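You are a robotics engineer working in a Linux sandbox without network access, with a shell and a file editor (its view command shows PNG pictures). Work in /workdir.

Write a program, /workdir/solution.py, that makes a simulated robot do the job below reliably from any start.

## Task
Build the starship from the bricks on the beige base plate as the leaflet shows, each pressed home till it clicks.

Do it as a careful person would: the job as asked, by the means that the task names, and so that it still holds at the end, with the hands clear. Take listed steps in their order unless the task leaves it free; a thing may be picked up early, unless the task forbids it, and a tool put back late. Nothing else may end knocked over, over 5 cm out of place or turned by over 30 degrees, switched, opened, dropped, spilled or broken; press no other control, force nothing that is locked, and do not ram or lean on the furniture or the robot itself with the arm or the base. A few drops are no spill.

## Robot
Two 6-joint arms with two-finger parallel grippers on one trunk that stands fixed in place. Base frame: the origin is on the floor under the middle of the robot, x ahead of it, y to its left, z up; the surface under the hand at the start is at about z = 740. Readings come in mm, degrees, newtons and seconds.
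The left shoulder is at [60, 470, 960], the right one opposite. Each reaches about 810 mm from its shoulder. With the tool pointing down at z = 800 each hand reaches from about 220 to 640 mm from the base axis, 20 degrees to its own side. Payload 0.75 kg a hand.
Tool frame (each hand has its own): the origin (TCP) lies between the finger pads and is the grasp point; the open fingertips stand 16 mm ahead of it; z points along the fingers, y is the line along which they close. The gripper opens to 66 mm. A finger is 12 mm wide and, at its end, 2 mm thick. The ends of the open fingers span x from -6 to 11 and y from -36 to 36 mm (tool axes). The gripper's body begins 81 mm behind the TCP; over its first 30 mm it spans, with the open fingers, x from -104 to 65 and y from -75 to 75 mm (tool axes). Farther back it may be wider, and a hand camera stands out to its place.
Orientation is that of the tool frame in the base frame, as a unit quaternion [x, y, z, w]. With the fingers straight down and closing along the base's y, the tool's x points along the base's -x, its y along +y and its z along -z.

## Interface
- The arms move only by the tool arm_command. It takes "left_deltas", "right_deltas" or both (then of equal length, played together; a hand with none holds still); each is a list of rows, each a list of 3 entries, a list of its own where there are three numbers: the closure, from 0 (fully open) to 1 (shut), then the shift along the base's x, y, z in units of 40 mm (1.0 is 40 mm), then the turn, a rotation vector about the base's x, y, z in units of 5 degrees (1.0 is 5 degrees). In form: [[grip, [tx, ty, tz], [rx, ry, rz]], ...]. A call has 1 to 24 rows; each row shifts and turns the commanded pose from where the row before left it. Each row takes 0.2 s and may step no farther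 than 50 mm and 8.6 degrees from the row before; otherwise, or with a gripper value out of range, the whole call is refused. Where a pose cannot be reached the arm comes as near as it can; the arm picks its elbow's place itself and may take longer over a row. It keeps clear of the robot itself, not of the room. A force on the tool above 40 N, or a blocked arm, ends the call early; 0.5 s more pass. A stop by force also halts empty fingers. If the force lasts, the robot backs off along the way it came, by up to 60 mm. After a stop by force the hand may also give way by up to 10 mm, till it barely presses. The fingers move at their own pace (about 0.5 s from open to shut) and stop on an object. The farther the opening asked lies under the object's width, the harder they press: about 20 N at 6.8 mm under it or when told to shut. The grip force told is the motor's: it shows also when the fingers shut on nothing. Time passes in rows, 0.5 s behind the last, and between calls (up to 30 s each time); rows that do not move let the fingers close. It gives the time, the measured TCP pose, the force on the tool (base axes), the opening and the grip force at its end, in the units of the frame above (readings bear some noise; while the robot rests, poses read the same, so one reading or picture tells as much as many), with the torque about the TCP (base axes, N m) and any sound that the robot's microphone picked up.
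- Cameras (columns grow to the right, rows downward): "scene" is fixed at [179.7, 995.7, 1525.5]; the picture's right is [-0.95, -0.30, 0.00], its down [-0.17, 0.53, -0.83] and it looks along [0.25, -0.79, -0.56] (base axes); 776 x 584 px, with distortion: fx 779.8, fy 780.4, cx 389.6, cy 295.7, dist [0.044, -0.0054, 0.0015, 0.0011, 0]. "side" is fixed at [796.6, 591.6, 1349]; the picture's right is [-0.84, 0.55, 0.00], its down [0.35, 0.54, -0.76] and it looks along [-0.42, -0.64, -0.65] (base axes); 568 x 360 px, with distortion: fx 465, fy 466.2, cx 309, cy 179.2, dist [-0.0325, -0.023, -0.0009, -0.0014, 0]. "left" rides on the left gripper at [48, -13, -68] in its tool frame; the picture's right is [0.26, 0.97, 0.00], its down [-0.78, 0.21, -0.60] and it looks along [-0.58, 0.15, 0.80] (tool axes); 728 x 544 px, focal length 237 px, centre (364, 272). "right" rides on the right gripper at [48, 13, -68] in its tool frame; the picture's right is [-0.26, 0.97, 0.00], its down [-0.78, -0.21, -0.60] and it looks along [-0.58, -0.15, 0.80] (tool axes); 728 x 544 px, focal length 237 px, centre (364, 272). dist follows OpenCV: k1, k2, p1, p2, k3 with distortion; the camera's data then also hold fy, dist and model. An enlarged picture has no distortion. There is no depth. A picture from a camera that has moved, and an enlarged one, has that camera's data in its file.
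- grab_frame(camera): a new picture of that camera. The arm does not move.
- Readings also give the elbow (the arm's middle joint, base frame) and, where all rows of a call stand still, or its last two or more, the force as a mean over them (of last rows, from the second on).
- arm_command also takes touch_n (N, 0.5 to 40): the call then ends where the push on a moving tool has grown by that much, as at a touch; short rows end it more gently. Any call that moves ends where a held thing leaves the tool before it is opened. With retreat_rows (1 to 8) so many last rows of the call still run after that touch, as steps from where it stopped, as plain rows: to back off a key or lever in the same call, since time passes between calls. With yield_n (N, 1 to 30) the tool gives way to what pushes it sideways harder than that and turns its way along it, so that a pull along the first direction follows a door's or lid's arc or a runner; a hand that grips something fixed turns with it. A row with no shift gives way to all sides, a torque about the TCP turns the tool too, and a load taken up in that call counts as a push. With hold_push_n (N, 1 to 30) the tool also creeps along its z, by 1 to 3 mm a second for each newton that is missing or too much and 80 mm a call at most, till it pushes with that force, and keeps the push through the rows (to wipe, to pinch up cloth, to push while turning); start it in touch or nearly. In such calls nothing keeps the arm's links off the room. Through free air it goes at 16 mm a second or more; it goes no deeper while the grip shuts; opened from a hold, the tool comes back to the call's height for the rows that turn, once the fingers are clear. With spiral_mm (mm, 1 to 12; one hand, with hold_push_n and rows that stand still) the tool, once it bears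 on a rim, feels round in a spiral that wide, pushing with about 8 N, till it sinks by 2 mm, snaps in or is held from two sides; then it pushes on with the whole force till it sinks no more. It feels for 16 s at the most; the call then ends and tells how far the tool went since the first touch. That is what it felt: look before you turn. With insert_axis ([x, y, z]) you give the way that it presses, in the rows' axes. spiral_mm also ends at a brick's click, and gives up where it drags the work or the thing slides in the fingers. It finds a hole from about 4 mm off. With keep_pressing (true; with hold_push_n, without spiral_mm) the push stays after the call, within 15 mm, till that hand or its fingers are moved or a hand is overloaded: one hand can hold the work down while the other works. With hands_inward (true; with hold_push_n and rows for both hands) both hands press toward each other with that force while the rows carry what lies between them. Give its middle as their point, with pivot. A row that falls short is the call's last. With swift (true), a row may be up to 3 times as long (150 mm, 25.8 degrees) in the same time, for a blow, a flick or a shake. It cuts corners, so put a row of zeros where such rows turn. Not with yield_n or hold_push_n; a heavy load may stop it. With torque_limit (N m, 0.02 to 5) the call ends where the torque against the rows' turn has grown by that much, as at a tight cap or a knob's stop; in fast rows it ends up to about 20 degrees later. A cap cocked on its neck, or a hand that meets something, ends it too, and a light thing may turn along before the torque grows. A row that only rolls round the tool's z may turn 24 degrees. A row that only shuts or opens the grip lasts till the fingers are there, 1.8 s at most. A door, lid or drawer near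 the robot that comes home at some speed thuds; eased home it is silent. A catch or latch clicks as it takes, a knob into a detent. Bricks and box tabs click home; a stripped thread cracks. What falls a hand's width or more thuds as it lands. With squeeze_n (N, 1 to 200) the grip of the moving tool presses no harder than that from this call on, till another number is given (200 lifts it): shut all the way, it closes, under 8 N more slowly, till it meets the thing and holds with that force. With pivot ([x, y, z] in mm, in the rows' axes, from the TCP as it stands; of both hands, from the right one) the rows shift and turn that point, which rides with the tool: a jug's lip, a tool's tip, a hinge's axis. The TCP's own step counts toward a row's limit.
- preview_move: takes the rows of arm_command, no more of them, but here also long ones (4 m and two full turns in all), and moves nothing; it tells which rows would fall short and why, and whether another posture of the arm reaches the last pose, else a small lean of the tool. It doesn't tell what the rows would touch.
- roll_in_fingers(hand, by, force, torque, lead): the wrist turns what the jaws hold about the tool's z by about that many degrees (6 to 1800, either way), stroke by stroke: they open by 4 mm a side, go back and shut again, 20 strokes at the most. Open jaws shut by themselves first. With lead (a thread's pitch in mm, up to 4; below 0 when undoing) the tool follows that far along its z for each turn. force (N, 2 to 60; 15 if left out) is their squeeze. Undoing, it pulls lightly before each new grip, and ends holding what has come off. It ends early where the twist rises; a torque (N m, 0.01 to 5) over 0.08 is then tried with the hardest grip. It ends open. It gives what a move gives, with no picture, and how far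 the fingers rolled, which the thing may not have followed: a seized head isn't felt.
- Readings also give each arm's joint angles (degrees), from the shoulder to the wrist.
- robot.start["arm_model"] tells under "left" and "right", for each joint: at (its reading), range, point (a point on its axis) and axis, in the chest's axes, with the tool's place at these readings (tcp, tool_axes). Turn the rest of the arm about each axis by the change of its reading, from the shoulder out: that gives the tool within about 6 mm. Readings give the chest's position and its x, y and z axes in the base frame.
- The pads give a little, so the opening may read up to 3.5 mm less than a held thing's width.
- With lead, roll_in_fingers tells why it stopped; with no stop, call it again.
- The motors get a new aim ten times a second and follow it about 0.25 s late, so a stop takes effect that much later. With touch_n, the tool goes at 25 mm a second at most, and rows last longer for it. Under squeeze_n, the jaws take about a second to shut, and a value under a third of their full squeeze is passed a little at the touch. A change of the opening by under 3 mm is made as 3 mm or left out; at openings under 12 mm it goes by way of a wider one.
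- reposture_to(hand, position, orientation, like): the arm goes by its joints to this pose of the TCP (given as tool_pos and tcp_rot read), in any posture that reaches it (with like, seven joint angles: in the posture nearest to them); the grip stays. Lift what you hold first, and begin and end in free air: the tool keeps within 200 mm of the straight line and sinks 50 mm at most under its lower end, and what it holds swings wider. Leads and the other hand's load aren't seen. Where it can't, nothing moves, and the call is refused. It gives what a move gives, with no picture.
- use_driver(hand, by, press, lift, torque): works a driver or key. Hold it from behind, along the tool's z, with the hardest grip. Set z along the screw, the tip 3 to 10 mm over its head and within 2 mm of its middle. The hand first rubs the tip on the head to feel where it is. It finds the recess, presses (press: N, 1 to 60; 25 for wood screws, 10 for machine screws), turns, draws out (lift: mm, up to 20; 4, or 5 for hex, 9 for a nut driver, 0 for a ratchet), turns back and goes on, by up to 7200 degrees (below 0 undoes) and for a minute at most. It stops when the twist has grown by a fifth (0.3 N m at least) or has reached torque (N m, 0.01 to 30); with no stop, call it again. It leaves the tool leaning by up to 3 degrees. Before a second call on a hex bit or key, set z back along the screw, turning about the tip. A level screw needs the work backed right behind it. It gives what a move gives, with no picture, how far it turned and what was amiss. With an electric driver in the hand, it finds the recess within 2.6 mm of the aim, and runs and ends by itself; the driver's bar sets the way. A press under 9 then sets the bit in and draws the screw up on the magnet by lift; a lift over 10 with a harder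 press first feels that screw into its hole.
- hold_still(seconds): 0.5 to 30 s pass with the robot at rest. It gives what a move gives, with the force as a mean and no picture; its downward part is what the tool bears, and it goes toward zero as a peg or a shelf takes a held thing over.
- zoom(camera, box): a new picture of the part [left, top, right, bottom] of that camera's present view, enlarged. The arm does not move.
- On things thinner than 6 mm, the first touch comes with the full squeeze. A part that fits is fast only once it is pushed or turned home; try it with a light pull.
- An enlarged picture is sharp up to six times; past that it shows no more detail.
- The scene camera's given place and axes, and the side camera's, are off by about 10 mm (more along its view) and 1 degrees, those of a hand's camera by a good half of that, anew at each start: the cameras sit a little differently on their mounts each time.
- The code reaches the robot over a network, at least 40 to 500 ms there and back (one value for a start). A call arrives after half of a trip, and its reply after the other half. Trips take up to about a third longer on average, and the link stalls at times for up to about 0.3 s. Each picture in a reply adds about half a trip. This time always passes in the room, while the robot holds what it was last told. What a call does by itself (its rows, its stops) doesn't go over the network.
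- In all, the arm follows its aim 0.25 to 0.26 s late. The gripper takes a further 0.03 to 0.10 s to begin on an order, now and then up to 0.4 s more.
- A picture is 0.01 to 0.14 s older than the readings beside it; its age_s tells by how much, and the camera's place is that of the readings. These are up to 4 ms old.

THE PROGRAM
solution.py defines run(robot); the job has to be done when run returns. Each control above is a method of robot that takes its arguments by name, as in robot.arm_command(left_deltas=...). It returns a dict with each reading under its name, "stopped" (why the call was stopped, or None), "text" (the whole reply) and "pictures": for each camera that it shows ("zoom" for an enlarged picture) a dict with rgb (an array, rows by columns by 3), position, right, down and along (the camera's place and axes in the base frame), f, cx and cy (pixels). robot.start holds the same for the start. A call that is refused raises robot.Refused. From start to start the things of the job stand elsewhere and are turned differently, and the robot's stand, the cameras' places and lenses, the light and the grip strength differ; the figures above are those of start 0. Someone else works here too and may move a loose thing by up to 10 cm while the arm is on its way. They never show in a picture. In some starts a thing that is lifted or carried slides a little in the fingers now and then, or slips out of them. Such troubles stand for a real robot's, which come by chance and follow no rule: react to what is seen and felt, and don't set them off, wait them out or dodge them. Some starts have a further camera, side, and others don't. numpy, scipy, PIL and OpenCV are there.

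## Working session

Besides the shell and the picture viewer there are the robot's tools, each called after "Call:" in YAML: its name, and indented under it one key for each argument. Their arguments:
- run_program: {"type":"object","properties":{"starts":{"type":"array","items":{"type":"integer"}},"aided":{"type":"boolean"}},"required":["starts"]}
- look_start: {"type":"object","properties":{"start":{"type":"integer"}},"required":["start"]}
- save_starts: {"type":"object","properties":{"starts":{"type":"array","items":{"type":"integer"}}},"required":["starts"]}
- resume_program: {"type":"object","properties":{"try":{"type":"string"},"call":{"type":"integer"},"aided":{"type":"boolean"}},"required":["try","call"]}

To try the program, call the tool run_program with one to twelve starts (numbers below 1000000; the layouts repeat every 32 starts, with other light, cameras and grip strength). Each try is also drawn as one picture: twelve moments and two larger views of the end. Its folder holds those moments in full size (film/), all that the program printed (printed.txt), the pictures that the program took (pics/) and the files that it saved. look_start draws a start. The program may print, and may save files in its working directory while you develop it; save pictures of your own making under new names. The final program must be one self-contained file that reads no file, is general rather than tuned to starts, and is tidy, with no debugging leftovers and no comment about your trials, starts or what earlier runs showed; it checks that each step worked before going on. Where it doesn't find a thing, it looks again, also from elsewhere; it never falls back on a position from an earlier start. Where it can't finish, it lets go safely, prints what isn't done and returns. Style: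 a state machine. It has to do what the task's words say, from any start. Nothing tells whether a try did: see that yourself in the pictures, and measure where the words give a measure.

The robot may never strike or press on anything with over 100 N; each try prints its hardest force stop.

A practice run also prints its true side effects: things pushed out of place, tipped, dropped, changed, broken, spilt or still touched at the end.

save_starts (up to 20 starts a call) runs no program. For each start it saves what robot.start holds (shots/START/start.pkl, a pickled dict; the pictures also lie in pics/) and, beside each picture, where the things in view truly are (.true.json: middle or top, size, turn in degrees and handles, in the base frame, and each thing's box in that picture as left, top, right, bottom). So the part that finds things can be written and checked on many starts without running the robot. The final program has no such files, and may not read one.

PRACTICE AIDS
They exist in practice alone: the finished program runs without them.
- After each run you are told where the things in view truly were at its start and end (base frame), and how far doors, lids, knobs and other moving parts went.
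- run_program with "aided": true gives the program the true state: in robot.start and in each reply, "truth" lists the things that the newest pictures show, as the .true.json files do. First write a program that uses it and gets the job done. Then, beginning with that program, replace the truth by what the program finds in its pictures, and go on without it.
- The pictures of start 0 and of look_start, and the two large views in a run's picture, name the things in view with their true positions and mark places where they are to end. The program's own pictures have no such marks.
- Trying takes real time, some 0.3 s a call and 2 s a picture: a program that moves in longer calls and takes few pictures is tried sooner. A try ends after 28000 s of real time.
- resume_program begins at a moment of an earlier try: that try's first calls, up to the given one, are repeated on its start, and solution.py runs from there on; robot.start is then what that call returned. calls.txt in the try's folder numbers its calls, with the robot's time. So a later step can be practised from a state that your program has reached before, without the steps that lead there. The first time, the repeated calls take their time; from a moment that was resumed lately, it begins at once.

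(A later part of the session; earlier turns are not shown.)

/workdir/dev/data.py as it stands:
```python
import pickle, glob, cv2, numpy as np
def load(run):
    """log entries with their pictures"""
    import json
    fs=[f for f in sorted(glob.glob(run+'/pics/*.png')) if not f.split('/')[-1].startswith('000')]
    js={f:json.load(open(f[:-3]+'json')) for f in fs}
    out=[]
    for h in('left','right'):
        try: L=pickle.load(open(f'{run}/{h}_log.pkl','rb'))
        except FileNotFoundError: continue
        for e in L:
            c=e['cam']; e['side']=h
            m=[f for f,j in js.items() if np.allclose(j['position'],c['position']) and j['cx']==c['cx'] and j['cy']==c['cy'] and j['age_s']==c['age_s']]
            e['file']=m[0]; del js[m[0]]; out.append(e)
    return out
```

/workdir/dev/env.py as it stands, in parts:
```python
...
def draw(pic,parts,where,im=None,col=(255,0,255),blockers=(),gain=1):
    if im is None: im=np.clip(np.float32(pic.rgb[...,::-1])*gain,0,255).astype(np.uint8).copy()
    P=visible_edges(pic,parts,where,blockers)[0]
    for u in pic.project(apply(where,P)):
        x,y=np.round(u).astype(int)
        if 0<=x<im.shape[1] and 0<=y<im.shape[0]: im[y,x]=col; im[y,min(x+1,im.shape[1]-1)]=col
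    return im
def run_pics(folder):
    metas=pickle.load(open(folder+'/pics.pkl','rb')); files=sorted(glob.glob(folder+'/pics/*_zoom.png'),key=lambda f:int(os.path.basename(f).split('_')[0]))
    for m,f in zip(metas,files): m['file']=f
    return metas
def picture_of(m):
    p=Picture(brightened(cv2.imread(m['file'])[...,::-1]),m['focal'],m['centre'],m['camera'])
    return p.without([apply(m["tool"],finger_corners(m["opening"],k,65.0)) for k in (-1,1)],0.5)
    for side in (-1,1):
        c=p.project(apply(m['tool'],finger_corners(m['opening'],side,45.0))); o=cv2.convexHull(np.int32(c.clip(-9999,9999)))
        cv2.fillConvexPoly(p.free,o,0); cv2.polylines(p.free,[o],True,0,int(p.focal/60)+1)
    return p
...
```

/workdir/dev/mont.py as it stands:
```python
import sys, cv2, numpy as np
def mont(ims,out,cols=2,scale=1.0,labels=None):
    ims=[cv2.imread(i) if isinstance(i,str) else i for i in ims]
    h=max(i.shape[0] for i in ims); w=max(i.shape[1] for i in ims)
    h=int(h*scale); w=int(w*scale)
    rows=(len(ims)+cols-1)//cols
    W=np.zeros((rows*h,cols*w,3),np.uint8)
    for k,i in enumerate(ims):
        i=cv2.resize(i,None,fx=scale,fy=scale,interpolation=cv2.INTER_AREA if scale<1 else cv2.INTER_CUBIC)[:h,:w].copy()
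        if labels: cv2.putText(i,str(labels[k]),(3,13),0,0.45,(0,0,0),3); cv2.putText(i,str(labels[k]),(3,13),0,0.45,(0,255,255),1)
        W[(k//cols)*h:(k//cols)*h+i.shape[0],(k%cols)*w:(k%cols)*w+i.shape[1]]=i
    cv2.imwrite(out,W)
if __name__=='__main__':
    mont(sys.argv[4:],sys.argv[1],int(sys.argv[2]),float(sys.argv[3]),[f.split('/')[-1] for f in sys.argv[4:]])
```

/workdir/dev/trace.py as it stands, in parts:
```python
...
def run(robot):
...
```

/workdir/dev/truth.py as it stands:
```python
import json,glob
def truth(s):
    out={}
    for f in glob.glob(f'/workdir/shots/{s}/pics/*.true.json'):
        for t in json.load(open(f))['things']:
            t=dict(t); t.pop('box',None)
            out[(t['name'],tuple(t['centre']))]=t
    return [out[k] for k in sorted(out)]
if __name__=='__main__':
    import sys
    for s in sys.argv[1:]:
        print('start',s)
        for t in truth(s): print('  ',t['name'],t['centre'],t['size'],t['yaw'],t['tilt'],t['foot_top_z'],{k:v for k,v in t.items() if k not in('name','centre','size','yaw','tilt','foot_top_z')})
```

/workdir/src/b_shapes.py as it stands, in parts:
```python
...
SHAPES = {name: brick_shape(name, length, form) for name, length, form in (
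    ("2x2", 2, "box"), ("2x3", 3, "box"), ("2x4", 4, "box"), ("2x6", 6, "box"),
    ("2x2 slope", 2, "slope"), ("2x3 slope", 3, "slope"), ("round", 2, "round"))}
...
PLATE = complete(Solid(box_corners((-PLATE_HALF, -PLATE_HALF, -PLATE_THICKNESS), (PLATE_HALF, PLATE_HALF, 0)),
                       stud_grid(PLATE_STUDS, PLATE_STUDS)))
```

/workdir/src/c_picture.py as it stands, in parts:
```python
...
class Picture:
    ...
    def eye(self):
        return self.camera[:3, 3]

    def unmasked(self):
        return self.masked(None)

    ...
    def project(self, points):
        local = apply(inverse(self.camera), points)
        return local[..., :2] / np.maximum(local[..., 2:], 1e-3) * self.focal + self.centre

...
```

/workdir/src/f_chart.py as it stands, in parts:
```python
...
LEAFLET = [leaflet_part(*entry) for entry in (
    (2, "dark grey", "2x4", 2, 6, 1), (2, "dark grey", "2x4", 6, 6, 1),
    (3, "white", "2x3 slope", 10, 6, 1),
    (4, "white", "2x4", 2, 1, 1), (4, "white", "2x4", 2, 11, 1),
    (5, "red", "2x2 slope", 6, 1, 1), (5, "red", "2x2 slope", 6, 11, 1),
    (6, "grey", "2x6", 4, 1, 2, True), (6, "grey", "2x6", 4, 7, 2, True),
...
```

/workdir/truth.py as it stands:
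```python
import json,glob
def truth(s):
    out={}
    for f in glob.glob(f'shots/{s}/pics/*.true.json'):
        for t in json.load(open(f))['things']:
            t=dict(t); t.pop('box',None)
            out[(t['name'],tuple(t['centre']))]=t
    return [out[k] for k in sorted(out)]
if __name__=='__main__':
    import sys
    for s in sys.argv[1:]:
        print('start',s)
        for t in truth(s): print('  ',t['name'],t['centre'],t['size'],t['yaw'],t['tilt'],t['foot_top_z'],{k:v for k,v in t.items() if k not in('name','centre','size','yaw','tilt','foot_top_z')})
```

```bash
cd /workdir; cat > dev/see.py <<'EOF'
"""see.py RUN_START n1 n2 ... : pictures of a run with the fits drawn in"""
from env import *
def parts_of(m): return [(PLATE,np.eye(4))]+[(LEAFLET[k].shape,LEAFLET[k].cell) for k in m['before']['built']]
def overlay(m,plain=False):
    p=picture_of(m); im=np.clip(p.rgb[...,::-1],0,255).astype(np.uint8).copy()
    if plain: return im
    if 'plate' in m: draw(p,parts_of(m),m['plate'],im,(255,255,0))
    if 'fit' in m: draw(p.unmasked(),[(SHAPES[m['before']['brick'][1]],np.eye(4))],m['fit'],im)
    if m.get('found'): draw(p,[(SHAPES[m['found'][1]],np.eye(4))],m['found'][2],im)
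    if 'spot' in m: cv2.circle(im,tuple(np.int32(p.project(m['spot']))),4,(0,255,255),1)
    return im
def metas(name): return {m['n']:m for m in run_pics('/workdir/runs/'+name)}
if __name__=='__main__':
    ims=[];L=[]; plain='-p' in sys.argv; cols=3; scale=0.66
    for a in sys.argv[1:]:
        if a.startswith('-c'): cols=int(a[2:]); scale=min(1,2/cols)
        elif a=='-p': pass
        elif '_' in a: M=metas(a); run=a
        else: m=M[int(a)]; ims.append(overlay(m,plain)); L.append('%s %s %s'%(run.split('start')[1],a,m['tag']))
    mont(ims,'/tmp/v.png',cols,scale,L)
EOF
cd dev; python3 see.py 022_start9 204 207 216 218 222 135; sed -n '215,219p' ../runs/022_start9/calls.txt | cut -c1-400
```

```text
215 456.1 s zoom
216 456.8 s zoom
217 460.2 s arm_command
218 460.4 s zoom
219 465.9 s arm_command
```

View /tmp/v.png

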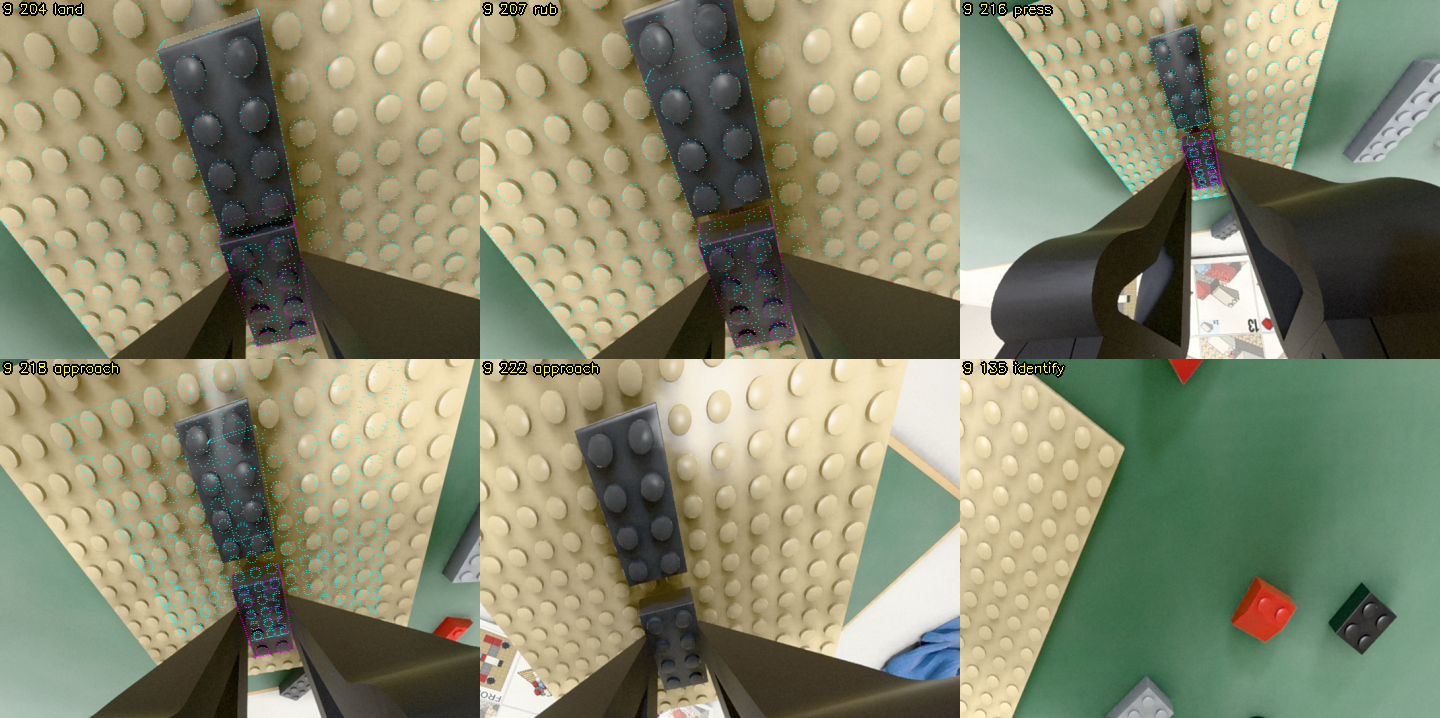

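```bash
cd /workdir; grep -v "travel miss" runs/022_start0/log.txt | cut -c1-175 | sed -n '4,135p'
```

```text
[8] CALIBRATE_ARMS t=8 
[35] SURVEY t=70 [ 0.2  0.3 -0.2  0.5 -2.1  2.6] [ 0.6  0.4 -0.2 -3.8 -0.   2.3]
[60] IDENTIFY t=113 
[62]    id [ 358. -266.  752.] dark grey 2x4 0.85 [-1.3  2.3  1.2] down [-0.  0. -1.] 1.1s
[63]    id [ 289. -159.  752.] white 2x3 0.75 [-3.5 -2.1  1.1] down [ 0.1 -0.1 -1. ] 1.1s
[64]    id [303. -49. 752.] white 2x4 0.78 [ 4.1 -7.9 -3.9] down [ 0. -0. -1.] 1.3s
[66]    id [ 335. -340.  752.] none 1.1s
[67]    id [ 498. -233.  752.] dark grey 2x4 0.88 [4.4 2.2 0.5] down [-0. -0. -1.] 1.2s
[68]    id [ 473. -156.  752.] none 6.5s
[69]    id [ 534. -263.  752.] none 7.0s
[70]    id [ 419. -262.  752.] none 6.9s
[72]    id [ 545. -103.  752.] grey 2x6 0.89 [  7.  -11.3   0.9] down [ 0.  0. -1.] 1.4s
[73]    id [432. -95. 752.] red 2x2 slope 0.89 [-3.4  0.4 -0.5] down [-0. -0. -1.] 1.3s
[74]    id [479. -37. 752.] white 2x2 slope 0.83 [-3.   0.6  0.7] down [ 0.  0. -1.] 1.2s
[76]    id [582.  -3. 752.] white 2x3 slope 0.77 [ 2.9 -5.1  3.9] down [-0. -0. -1.] 1.2s
[78]    id [ 674. -597.  752.] black round 0.72 [-27.6  -6.7  -0.6] down [ 0.1  1.  -0. ] 1.1s
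[79]    id [ 686. -663.  752.] white 2x3 0.67 [-24.8   0.5  -4.4] down [-0.3  0.9  0. ] 7.1s
[82]    id [331.  51. 752.] white 2x4 0.90 [-1.3 -4.6 -1.8] down [ 0.2  0.2 -0.9] 2.9s
[83]    id [310. 148. 752.] red 2x4 0.87 [-0.9 -1.6 -6.2] down [ 0.  0. -1.] 1.3s
[85]    id [439. 266. 752.] black 2x2 0.83 [-3.2  1.  -2.9] down [-0.2  0.  -1. ] 1.3s
[86]    id [492. 229. 752.] grey 2x6 0.88 [ -3.1 -13.7   1.5] down [-0.  0. -1.] 1.3s
[87]    id [438. 209. 752.] red 2x2 slope 0.89 [-0.1  0.7  3.1] down [-0. -0. -1.] 1.3s
[88]    id [462. 266. 752.] black round 0.78 [ 3.  -2.4  0.2] down [ 0. -0. -1.] 1.3s
[89]    id [531. 221. 752.] white 2x3 slope 0.80 [ 2.1 -8.   4.4] down [-0.  0. -1.] 1.3s
[91]    id [609. 273. 752.] red 2x2 slope 0.76 [ 0.2 -0.3  1.2] down [-0. -0. -1.] 2.9s
[92]    id [635. 149. 752.] blue 2x2 slope 0.91 [  4.5  -2.1 -10.7] down [0.6 0.  0.8] 1.6s
[92] LAY_OUT t=199 
[92]    home [0. 0. 0. 0. 0. 0.] cost 0.4 missing ['red 2x2 slope', 'red 2x2 slope', 'red 2x2 slope', 'red 2x2 slope']
[92] CHOOSE t=199 built 0, loose 19 drift [0. 0. 0.]
[92] INSPECT t=199 dark grey 2x4 for 0 at [ 502. -231.  754.]: right cost 7.0 tilt 0 heading 3 twist 0 opening 24
[95]    id [ 502. -231.  754.] dark grey 2x4 0.87 [ 0.6 -0.7 -1.8] down [-0. -0. -1.] 1.3s
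[95] GRASP t=212 dark grey 2x4 for 0 at [ 501. -231.  754.]: right cost 7.0 tilt 0 heading 3 twist 0 opening 24 corr [ 0.8 -0.2 -1.8]
[102]    settle True 1 [-0.6  0.4 -0.6 -0.4  0.3  0.2]
[103] WEIGH t=222 
[105]    hold True 0.86 [0.8 0.1 0.7 0.3 0.1 0.1] w 14.8 20.3
[105]    setting_down 11.6 [382.   6. 771.] tilt 5 heading 90
[105] SET_DOWN t=225 
[105]    setting_down 11.6 [382.   6. 771.] tilt 5 heading 90
[110]    id [382.   3. 754.] dark grey 2x4 0.86 [-1.2  1.1 -0.6] down [ 0. -0. -1.] 1.1s
[110] CHOOSE t=235 built 0, loose 19 drift [0. 0. 0.]
[110] INSPECT t=235 dark grey 2x4 for 0 at [381.   4. 754.]: left cost 1.3 tilt 5 heading -89 twist 0 opening 24
[114]    id [381.   4. 754.] dark grey 2x4 0.87 [-0.1 -1.7 -0.4] down [-0.  0. -1.] 1.1s
[114] GRASP t=247 dark grey 2x4 for 0 at [381.   3. 754.]: left cost 1.3 tilt 4 heading -89 twist 0 opening 24 corr [ 0.1 -0.2 -0.4]
[124]    settle True 4 [-0.2 -0.  -0.7 -0.3  0.2 -0.2]
[125] WEIGH t=261 
[127]    hold True 0.89 [ 1.2 -0.2  1.   0.5 -0.2  0.2] w 14.8 20.2
[127] APPROACH t=263 cost 2.1
[129]    seat h 38.25 ride [24.8  8.6] mis 26.73 yaw 0.3 tilt 0.7 b 0.79 pl 0.80 0.75 [ 0.2 -0.2 -0.6 -0.1] Fz 1.7
[129] LAND t=267 
[131]    seat h 11.56 ride [5.8 2.8] mis 6.88 yaw 0.3 tilt 0.2 b 0.79 pl 0.84 0.98 [-0.2  0.  -0.2  0. ] Fz 1.5
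[133]    seat h 2.40 ride [0.8 0.1] mis 1.29 yaw 0.2 tilt 0.4 b 0.78 pl 0.83 0.98 [ 0.8 -0.9  0.   0. ] Fz 7.0
[136]    seat h 1.95 ride [-0.2 -0.1] mis 0.24 yaw 0.0 tilt 0.4 b 0.81 pl 0.84 0.99 [ 0.5 -1.   0.2  0. ] Fz 5.1
[139]    seat h 1.92 ride [-0.2 -0.1] mis 0.19 yaw 0.1 tilt 0.4 b 0.80 pl 0.85 0.99 [-0.3  0.3  0.  -0.4] Fz 5.3
[139] PRESS t=286 
[140]    seat h 1.98 ride [-0.3 -0.2] mis 0.18 yaw 0.0 tilt 0.5 b 0.73 pl 0.83 0.97 [0. 0. 0. 0.] Fz 5.3
[141]    push 20.0 F [2.4, -2.4, 15.9]
[142]    seat h 1.89 ride [-0.3 -0.2] mis 0.17 yaw 0.0 tilt 0.3 b 0.82 pl 0.84 0.99 [-0.3 -0.1 -0.3 -0. ] Fz 15.9
[143]    push 26.0 F [-0.5, 2.1, 18.8]
[144]    hold True 0.79 [-0.4  0.  -1.9 -0.  -0.3 -0.1] w 14.8 19.7
[144]    seat h 1.79 ride [-0.3 -0.2] mis 0.13 yaw 0.0 tilt 0.4 b 0.79 pl 0.84 0.99 [0.2 0.1 0.2 0. ] Fz 18.8
[145]    push 3.0 F [-4.5, 3.4, 1.0]
[145] RELEASE t=291 
[147] VERIFY t=295 
[148]    seat h 2.13 ride [-0.2 -0.1] mis 0.08 yaw 0.0 tilt 0.2 b 0.79 pl 0.80 0.81 [ 2.5 -2.9  0.2 -0. ] Fz -2.7
[148] TAMP t=295 
[154]    settle False 4 [-0.1  0.7 -2.3 -0.5 -0.9  0.2]
[156]    push 24.0 F [0.5, 0.1, 19.5]
[157]    push 31.0 F [0.2, 0.2, 24.5]
[158]      HEARD click
[158]    push 37.0 F [0.7, 0.1, 29.8]
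[159]    push -0.0 F [-0.8, 0.8, -3.2]
[161] VERIFY t=313 
[162]    seat h 1.13 ride [-0.5 -0.3] mis 0.36 yaw -0.0 tilt 0.6 b 0.79 pl 0.81 0.85 [-0.5  0.6 -0.2 -0.1] Fz -2.1
[162] CHOOSE t=313 built 1, loose 18 drift [ 3.  -3.5 -0.4]
[162] INSPECT t=313 dark grey 2x4 for 1 at [ 356. -264.  754.]: right cost 7.9 tilt 0 heading 105 twist 0 opening 24
[166]    id [ 356. -264.  754.] dark grey 2x4 0.93 [-1.8 -2.3 -1.9] down [-0.5  0.1 -0.9] 1.2s
[166] GRASP t=324 dark grey 2x4 for 1 at [ 355. -266.  753.]: right cost 11.0 tilt -4 heading 101 twist 0 opening 24 corr [ 0.   0.5 -1.3]
[173]    settle True 1 [-1.1 -0.4 -0.4  0.6  0.6 -0.6]
[174] WEIGH t=334 
[176]    hold True 0.88 [ 2.   0.2  0.3 -1.5 -1.1 -0.6] w 14.7 19.7
[176]    setting_down 13.4 [396.   7. 769.] tilt -29 heading -75
[176] SET_DOWN t=336 
[176]    setting_down 13.4 [396.   7. 769.] tilt -29 heading -75
[182]    id [393.  16. 754.] white 2x4 0.98 [-1.8  0.4 -3.5] down [-0. -0. -1.] 1.2s
[182] CHOOSE t=351 built 1, loose 18 drift [ 3.  -3.5 -0.4]
[182] SEARCH t=351 
[186]    find_plate True [ 0.1 -0.   0.6 -0.1  0.1 -0. ]
[186] SURVEY t=362 [ 0.2  0.3 -0.2  0.5 -2.1  2.6] [ 0.6  0.4 -0.2 -3.8 -0.   2.3]
[186] IDENTIFY t=362 
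[188]    id [453. 150. 758.] grey 2x6 0.62 [  1.1   1.6 -14.3] down [ 0.1  0.  -1. ] 7.5s
[189]    id [415. 115. 758.] dark grey 2x4 0.68 [ 5.7 19.8 -9.4] down [-0.1  1.  -0.2] 7.1s
[191]    id [391.  17. 754.] dark grey 2x4 0.83 [0.2 3.  0.4] down [-0.  0. -1.] 1.1s
[193]    id [330.  47. 750.] white 2x4 0.82 [-0.2  0.3  0. ] down [ 0.2  0.2 -0.9] 2.5s
[197]    id [307. -55. 745.] white 2x4 0.85 [-0.5  0.3 -0. ] down [ 0. -0. -1.] 1.2s
[199]    id [ 286. -161.  753.] white 2x3 0.76 [-0.7  0.9 -2.5] down [ 0.  -0.1 -1. ] 1.1s
[201]    id [ 661. -663.  748.] grey 2x6 0.65 [  3.4 -22.4  10.8] down [ 0.9 -0.4  0. ] 7.0s
[201] CHOOSE t=410 built 1, loose 20 drift [ 3.2 -3.5 -0.4]
[201] INSPECT t=410 grey 2x6 for None at [454. 152. 744.]: left cost 61.8! tilt 0 heading -28 twist 0 opening 24
[205]    id [454. 152. 744.] white 2x3 0.66 [-17.8   4.2   3.2] down [ 0.   0.1 -1. ] 6.8s
[205] CHOOSE t=427 built 1, loose 20 drift [ 3.2 -3.5 -0.4]
[205] INSPECT t=427 white 2x3 for None at [436. 156. 747.]: left cost 62.2! tilt 0 heading -117 twist 0 opening 24
[207]    id [436. 156. 747.] grey 2x6 0.64 [13.8 -5.6  0.1] down [ 0.1 -0.2 -1. ] 6.8s
[207] CHOOSE t=439 built 1, loose 20 drift [ 3.2 -3.5 -0.4]
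[207] INSPECT t=439 grey 2x6 for None at [450. 151. 747.]: left cost 62.4! tilt -1 heading -27 twist 0 opening 24
[209]    id [450. 151. 747.] grey 2x6 0.69 [ 1.8  2.8 -0.4] down [-0.  0. -1.] 2.8s
[209] GRASP t=451 grey 2x6 for None at [452. 153. 747.]: left cost 62.2! tilt 0 heading -27 twist 0 opening 24 corr [0. 0. 0.]
[220]    settle False 5 [-3.5  2.  -5.6  1.7  2.5 -0.2]
[221] MISSED t=467 
[224]    id [452. 153. 747.] grey 2x6 0.64 [-13.2  -2.4  -4.1] down [-0.5  0.9 -0.2] 6.9s
[224] CHOOSE t=471 built 1, loose 20 drift [ 3.2 -3.5 -0.4]
[224] INSPECT t=471 dark grey 2x4 for None at [421. 135. 749.]: left cost 69.3! tilt -13 heading -30 twist 0 opening 40
[226]    id [421. 135. 749.] white 2x3 slope 0.71 [ 3.8 -3.   8.1] down [-0.1 -1.  -0.2] 2.6s
[226] CHOOSE t=481 built 1, loose 20 drift [ 3.2 -3.5 -0.4]
[226] INSPECT t=481 grey 2x6 for None at [438. 151. 742.]: left cost 78.2! tilt -12 heading -39 twist 0 opening 56
[228]    id [438. 151. 742.] dark grey 2x4 0.66 [3.7 4.2 2.9] down [-0.  0. -1.] 3.0s
[228] CHOOSE t=487 built 1, loose 20 drift [ 3.2 -3.5 -0.4]
[228] INSPECT t=487 dark grey 2x4 for None at [442. 155. 745.]: left cost 66.2! tilt 0 heading -116 twist 0 opening 24
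[230]    id [442. 155. 745.] white 2x4 0.66 [8.6 1.3 2. ] down [ 0.1 -0.2 -1. ] 2.7s
[230] CHOOSE t=496 built 1, loose 20 drift [ 3.2 -3.5 -0.4]
[230] INSPECT t=496 white 2x4 for None at [451. 157. 747.]: left cost 67.9! tilt 1 heading -115 twist 0 opening 40
[232]    id [451. 157. 747.] grey 2x6 0.62 [ 7.  -4.1  0.1] down [ 0.1 -0.2 -1. ] 7.1s
[232] CHOOSE t=501 built 1, loose 20 drift [ 3.2 -3.5 -0.4]
[232] INSPECT t=501 grey 2x6 for None at [458. 152. 747.]: left cost 68.0! tilt 3 heading -115 twist 0 opening 56
[234]    id [458. 152. 747.] grey 2x6 0.65 [-0.2  0.9  1.3] down [-0.  -0.2 -1. ] 7.9s
[234] GRASP t=511 grey 2x6 for None at [457. 153. 749.]: left cost 68.1! tilt 4 heading -116 twist 0 opening 56 corr [0. 0. 0.]
[245]    settle False 5 [-4.   1.5 -5.   3.1  2.4 -0.8]
[246] MISSED t=533 
[249]    id [457. 153. 749.] grey 2x6 0.67 [-3.2  1.2 -0.8] down [ 0.  -0.2 -1. ] 3.0s
[249] CHOOSE t=536 built 1, loose 20 drift [ 3.2 -3.5 -0.4]
[249] INSPECT t=536 grey 2x6 for None at [454. 154. 748.]: left cost 72.1! tilt -13 heading 61 twist 0 opening 56
[252]    id [454. 154. 748.] grey 2x6 0.61 [ 1.3  3.9 -2. ] down [-0. -0. -1.] 7.9s
[252] GRASP t=547 grey 2x6 for None at [456. 158. 746.]: left cost 72.2! tilt 0 heading 62 twist 0 opening 56 corr [0. 0. 0.]
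```

```bash
cd /workdir/dev; python3 see.py -c4 022_start0 66 68 78 79 182 186 188 166 022_start9 139 140 125 113
```

```text
Traceback (most recent call last):
  File "/workdir/dev/see.py", line 19, in <module>
    else: m=M[int(a)]; ims.append(overlay(m,plain)); L.append('%s %s %s'%(run.split('start')[1],a,m['tag']))
            ~^^^^^^^^
KeyError: 113
```

View /tmp/v.png

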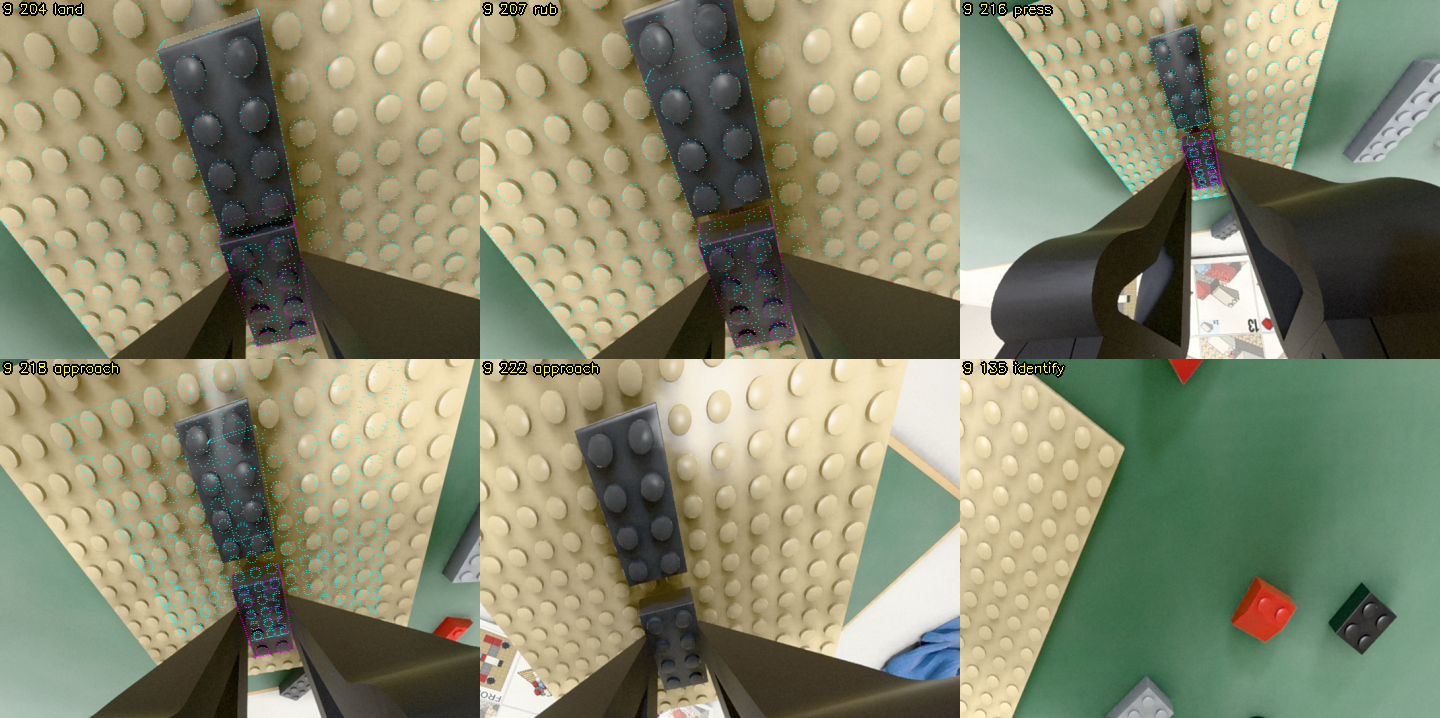

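```bash
cd /workdir; grep -v "travel miss" runs/022_start13/log.txt | cut -c1-165 | awk '/LAY_OUT/{f=1} f' | head -78
```

```text
[92] LAY_OUT t=216 
[92]    home [0. 0. 0. 0. 0. 0.] cost 2.2 missing ['black round', 'black round']
[92] CHOOSE t=216 built 0, loose 23 drift [0. 0. 0.]
[92] INSPECT t=216 dark grey 2x4 for 0 at [340. -33. 754.]: right cost 1.5 tilt 4 heading -9 twist 0 opening 24
[95]    id [340. -33. 754.] dark grey 2x4 0.78 [-1.6 -0.9 -1.7] down [ 0.  0. -1.] 1.2s
[95] GRASP t=225 dark grey 2x4 for 0 at [338. -33. 754.]: right cost 1.5 tilt 5 heading -10 twist 0 opening 24 corr [ 0.8 -0.4 -1.7]
[103]    settle True 2 [ 0.4 -0.1 -0.1 -0.7 -0.8  0.3]
[104] WEIGH t=236 
[106]    hold True 0.69 [-0.3  0.1 -0.2  0.4 -0.6 -0.1] w 14.9 21.1
[106] APPROACH t=239 cost 1.0
[108]    seat h 36.95 ride [25.3 -7.9] mis 26.98 yaw 0.4 tilt 0.4 b 0.59 pl 0.73 0.82 [ 0.1  0.9 -0.9 -0.1] Fz 1.8
[108] LAND t=245 
[110]    seat h 12.34 ride [ 7.5 -4.4] mis 9.15 yaw 0.3 tilt 0.3 b 0.61 pl 0.77 0.96 [ 0.  -0.  -0.2  0. ] Fz 1.7
[112]    seat h 2.14 ride [ 1.5 -2.3] mis 3.08 yaw -0.2 tilt 0.2 b 0.57 pl 0.76 0.96 [0.6 0.6 0.  0. ] Fz 7.0
[112] LAND t=249 
[115]    seat h 13.87 ride [ 9.4 -5.7] mis 11.48 yaw -0.0 tilt 0.5 b 0.63 pl 0.77 0.96 [-0.1  0.   0.3 -0. ] Fz -1.8
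[117]    seat h 2.13 ride [ 2.6 -2.1] mis 3.78 yaw -0.1 tilt 0.4 b 0.59 pl 0.77 0.96 [ 0.3  0.1 -0.2  0. ] Fz 7.2
[117] LAND t=255 
[120]    seat h 14.26 ride [10.1 -5. ] mis 11.78 yaw 0.0 tilt 0.3 b 0.58 pl 0.76 0.96 [-0.3  0.2  0.1 -0. ] Fz -2.8
[122]    seat h 2.24 ride [ 1.5 -1.4] mis 2.53 yaw -0.0 tilt 0.3 b 0.59 pl 0.76 0.96 [ 0.3 -0.1 -0.2  0. ] Fz 8.8
[125]    seat h 2.06 ride [ 5.9 -0.1] mis 6.41 yaw 0.5 tilt 0.5 b 0.58 pl 0.76 0.96 [ 0.5 -2.8 -0.1  0.1] Fz 7.6
[125] LAND t=268 
[128]    seat h 14.35 ride [10.8 -5.1] mis 12.54 yaw 0.2 tilt 0.3 b 0.60 pl 0.77 0.95 [-0.2 -0.3  0.2 -0. ] Fz -2.5
[130]    seat h 2.31 ride [ 2.  -1.5] mis 2.98 yaw 0.1 tilt 0.1 b 0.62 pl 0.76 0.95 [ 0.5  0.7 -0.3  0. ] Fz 8.4
[130] LAND t=273 
[133]    seat h 14.50 ride [11.9 -5. ] mis 13.45 yaw 0.0 tilt 0.1 b 0.62 pl 0.77 0.96 [-0.1 -0.2  0.2 -0. ] Fz -2.3
[135]    seat h 2.29 ride [ 2.2 -1.1] mis 2.98 yaw -0.1 tilt 0.3 b 0.63 pl 0.77 0.95 [0.6 0.7 0.  0. ] Fz 8.7
[135] LAND t=279 
[138]    seat h 14.07 ride [11.3 -4.8] mis 12.86 yaw -0.1 tilt 0.1 b 0.63 pl 0.77 0.95 [ 0.2  0.1 -0.   0. ] Fz -3.0
[140]    seat h 2.25 ride [ 2.3 -1.4] mis 3.29 yaw -0.2 tilt 0.2 b 0.63 pl 0.76 0.95 [0.5 0.5 0.  0. ] Fz 8.6
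[140] LAND t=285 
[140] SET_DOWN t=285 
[140]    setting_down 9.7 [ 395. -139.  770.] tilt 5 heading 59
[145]    id [ 394. -140.  754.] dark grey 2x4 0.62 [ 1.1 -0.3  3.3] down [-0.1 -0.  -1. ] 6.4s
[145] CHOOSE t=296 built 0, loose 23 drift [1.  1.6 0. ]
[145] INSPECT t=296 dark grey 2x4 for 0 at [ 396. -139.  754.]: right cost 1.2 tilt 4 heading 59 twist 0 opening 24
[147]    id [ 396. -139.  754.] dark grey 2x4 0.61 [-1.  -1.1  2.9] down [-0.1 -0.  -1. ] 7.0s
[147] GRASP t=305 dark grey 2x4 for 0 at [ 397. -139.  754.]: right cost 1.2 tilt 4 heading 59 twist 0 opening 24 corr [-1.  -1.1  2.9]
[158]    settle False 5 [-1.1 -0.3 -0.7 -0.   0.4 -0.2]
[159] WEIGH t=327 
[161]    hold True 0.74 [ 2.   0.2  1.2 -0.3  0.5  0. ] w 14.9 20.9
[161] APPROACH t=329 cost 3.3
[163]    seat h 34.07 ride [23.9 -8.2] mis 25.75 yaw -0.1 tilt 0.3 b 0.64 pl 0.75 0.80 [-1.2 -1.2 -0.1 -0. ] Fz 2.0
[163] LAND t=333 
[165]    seat h 14.01 ride [ 9.7 -4.3] mis 11.12 yaw -0.3 tilt 0.3 b 0.62 pl 0.76 0.96 [-0.  -0.1  0.3 -0. ] Fz 2.1
[167]    seat h 2.23 ride [ 1.7 -1.2] mis 2.50 yaw 0.0 tilt 0.2 b 0.63 pl 0.78 0.96 [ 0.2  0.2 -0.2  0. ] Fz 6.5
[170]    seat h 2.07 ride [4.6 4.8] mis 6.88 yaw 0.9 tilt 0.7 b 0.56 pl 0.75 0.96 [ 4.  -1.7  0.1  0. ] Fz 5.1
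[170] LAND t=345 
[173]    seat h 14.50 ride [10.2 -4.1] mis 11.44 yaw 0.1 tilt 0.3 b 0.59 pl 0.76 0.96 [-0.2 -0.2  0.   0. ] Fz -2.7
[175]    seat h 2.07 ride [ 1.4 -0.9] mis 2.18 yaw 0.1 tilt 0.6 b 0.63 pl 0.77 0.96 [ 0.5  0.1 -0.3  0. ] Fz 7.3
[178]    seat h 2.03 ride [5.  3.2] mis 6.26 yaw 0.6 tilt 0.6 b 0.60 pl 0.77 0.96 [ 2.6 -2.   0.1  0.1] Fz 4.3
[178] LAND t=358 
[181]    seat h 13.83 ride [10.1 -4.5] mis 11.55 yaw 0.0 tilt 0.3 b 0.63 pl 0.76 0.96 [-0.1 -0.3  0.2 -0. ] Fz -2.1
[183]    seat h 2.14 ride [ 1.6 -0.6] mis 2.23 yaw -0.1 tilt 0.4 b 0.62 pl 0.76 0.95 [ 0.2  0.1 -0.2  0. ] Fz 6.8
[186]    seat h 2.00 ride [ 5.2 -1.7] mis 6.03 yaw 0.7 tilt 0.7 b 0.56 pl 0.72 0.76 [-2.4 -1.   0.1 -0. ] Fz 5.4
[186] LAND t=370 
[189]    seat h 13.84 ride [10.5 -3.4] mis 11.63 yaw 0.0 tilt 0.2 b 0.62 pl 0.72 0.74 [-0.5 -0.1  0.  -0. ] Fz -2.1
[191]    seat h 1.66 ride [-0.4  0.2] mis 0.19 yaw 0.1 tilt 0.3 b 0.56 pl 0.71 0.76 [ 1.6  0.6  0.1 -0.2] Fz 7.4
[194]    seat h 1.50 ride [-0.5  0.2] mis 0.09 yaw 0.3 tilt 0.6 b 0.61 pl 0.72 0.76 [1.4 1.9 0.  0.5] Fz 6.0
[194] PRESS t=383 
[195]    seat h 1.28 ride [-0.4  8.2] mis 8.08 yaw 0.4 tilt 0.6 b 0.56 pl 0.76 0.92 [ 7.8 -1.6  0.  -0. ] Fz 6.0
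[195] APPROACH t=383 cost 2.1
[197]    seat h 36.70 ride [28.3 -8.8] mis 30.14 yaw -0.1 tilt 0.3 b 0.60 pl 0.10 0.08 [0. 0. 0. 0.] LOST Fz 1.2
[205]    find_plate False [0. 0. 0. 0. 0. 0.]
[205] SET_DOWN t=410 
[205]    setting_down 14.5 [ 409. -137.  771.] tilt 5 heading 45
[210]    id [ 407. -139.  754.] dark grey 2x4 0.62 [ 0.4  2.6 -1. ] down [0.3 0.9 0. ] 7.0s
[210] CHOOSE t=423 built 0, loose 23 drift [5.1 3.4 0.4]
[210] INSPECT t=423 dark grey 2x4 for 0 at [ 407. -136.  753.]: right cost 33.0 tilt 3 heading 46 twist 0 opening 20
[212]    id [ 407. -136.  753.] dark grey 2x4 0.57 [ 0.7  0.3 -1. ] down [ 0.3  0.9 -0. ] 7.5s
[212] GRASP t=433 dark grey 2x4 for 0 at [ 408. -136.  752.]: right cost 33.6 tilt 0 heading 46 twist 0 opening 20 corr [0. 0. 0.]
[223]    settle False 5 [-0.6 -1.6 -3.  -1.3  1.3 -0.4]
[224] WEIGH t=454 
[226]    hold True 0.49 [ 1.7  1.8  3.3  1.5  2.6 -1.4] w 15.2 20.7
[226]    setting_down 32.4 [ 411. -131.  773.] tilt -14 heading 75
[226] SET_DOWN t=457 
[226]    setting_down 32.4 [ 411. -131.  773.] tilt -14 heading 75
[231]    id [ 407. -141.  757.] dark grey 2x4 0.74 [ 4.4 -2.3 -0.5] down [-0.   0.1 -1. ] 1.2s
```

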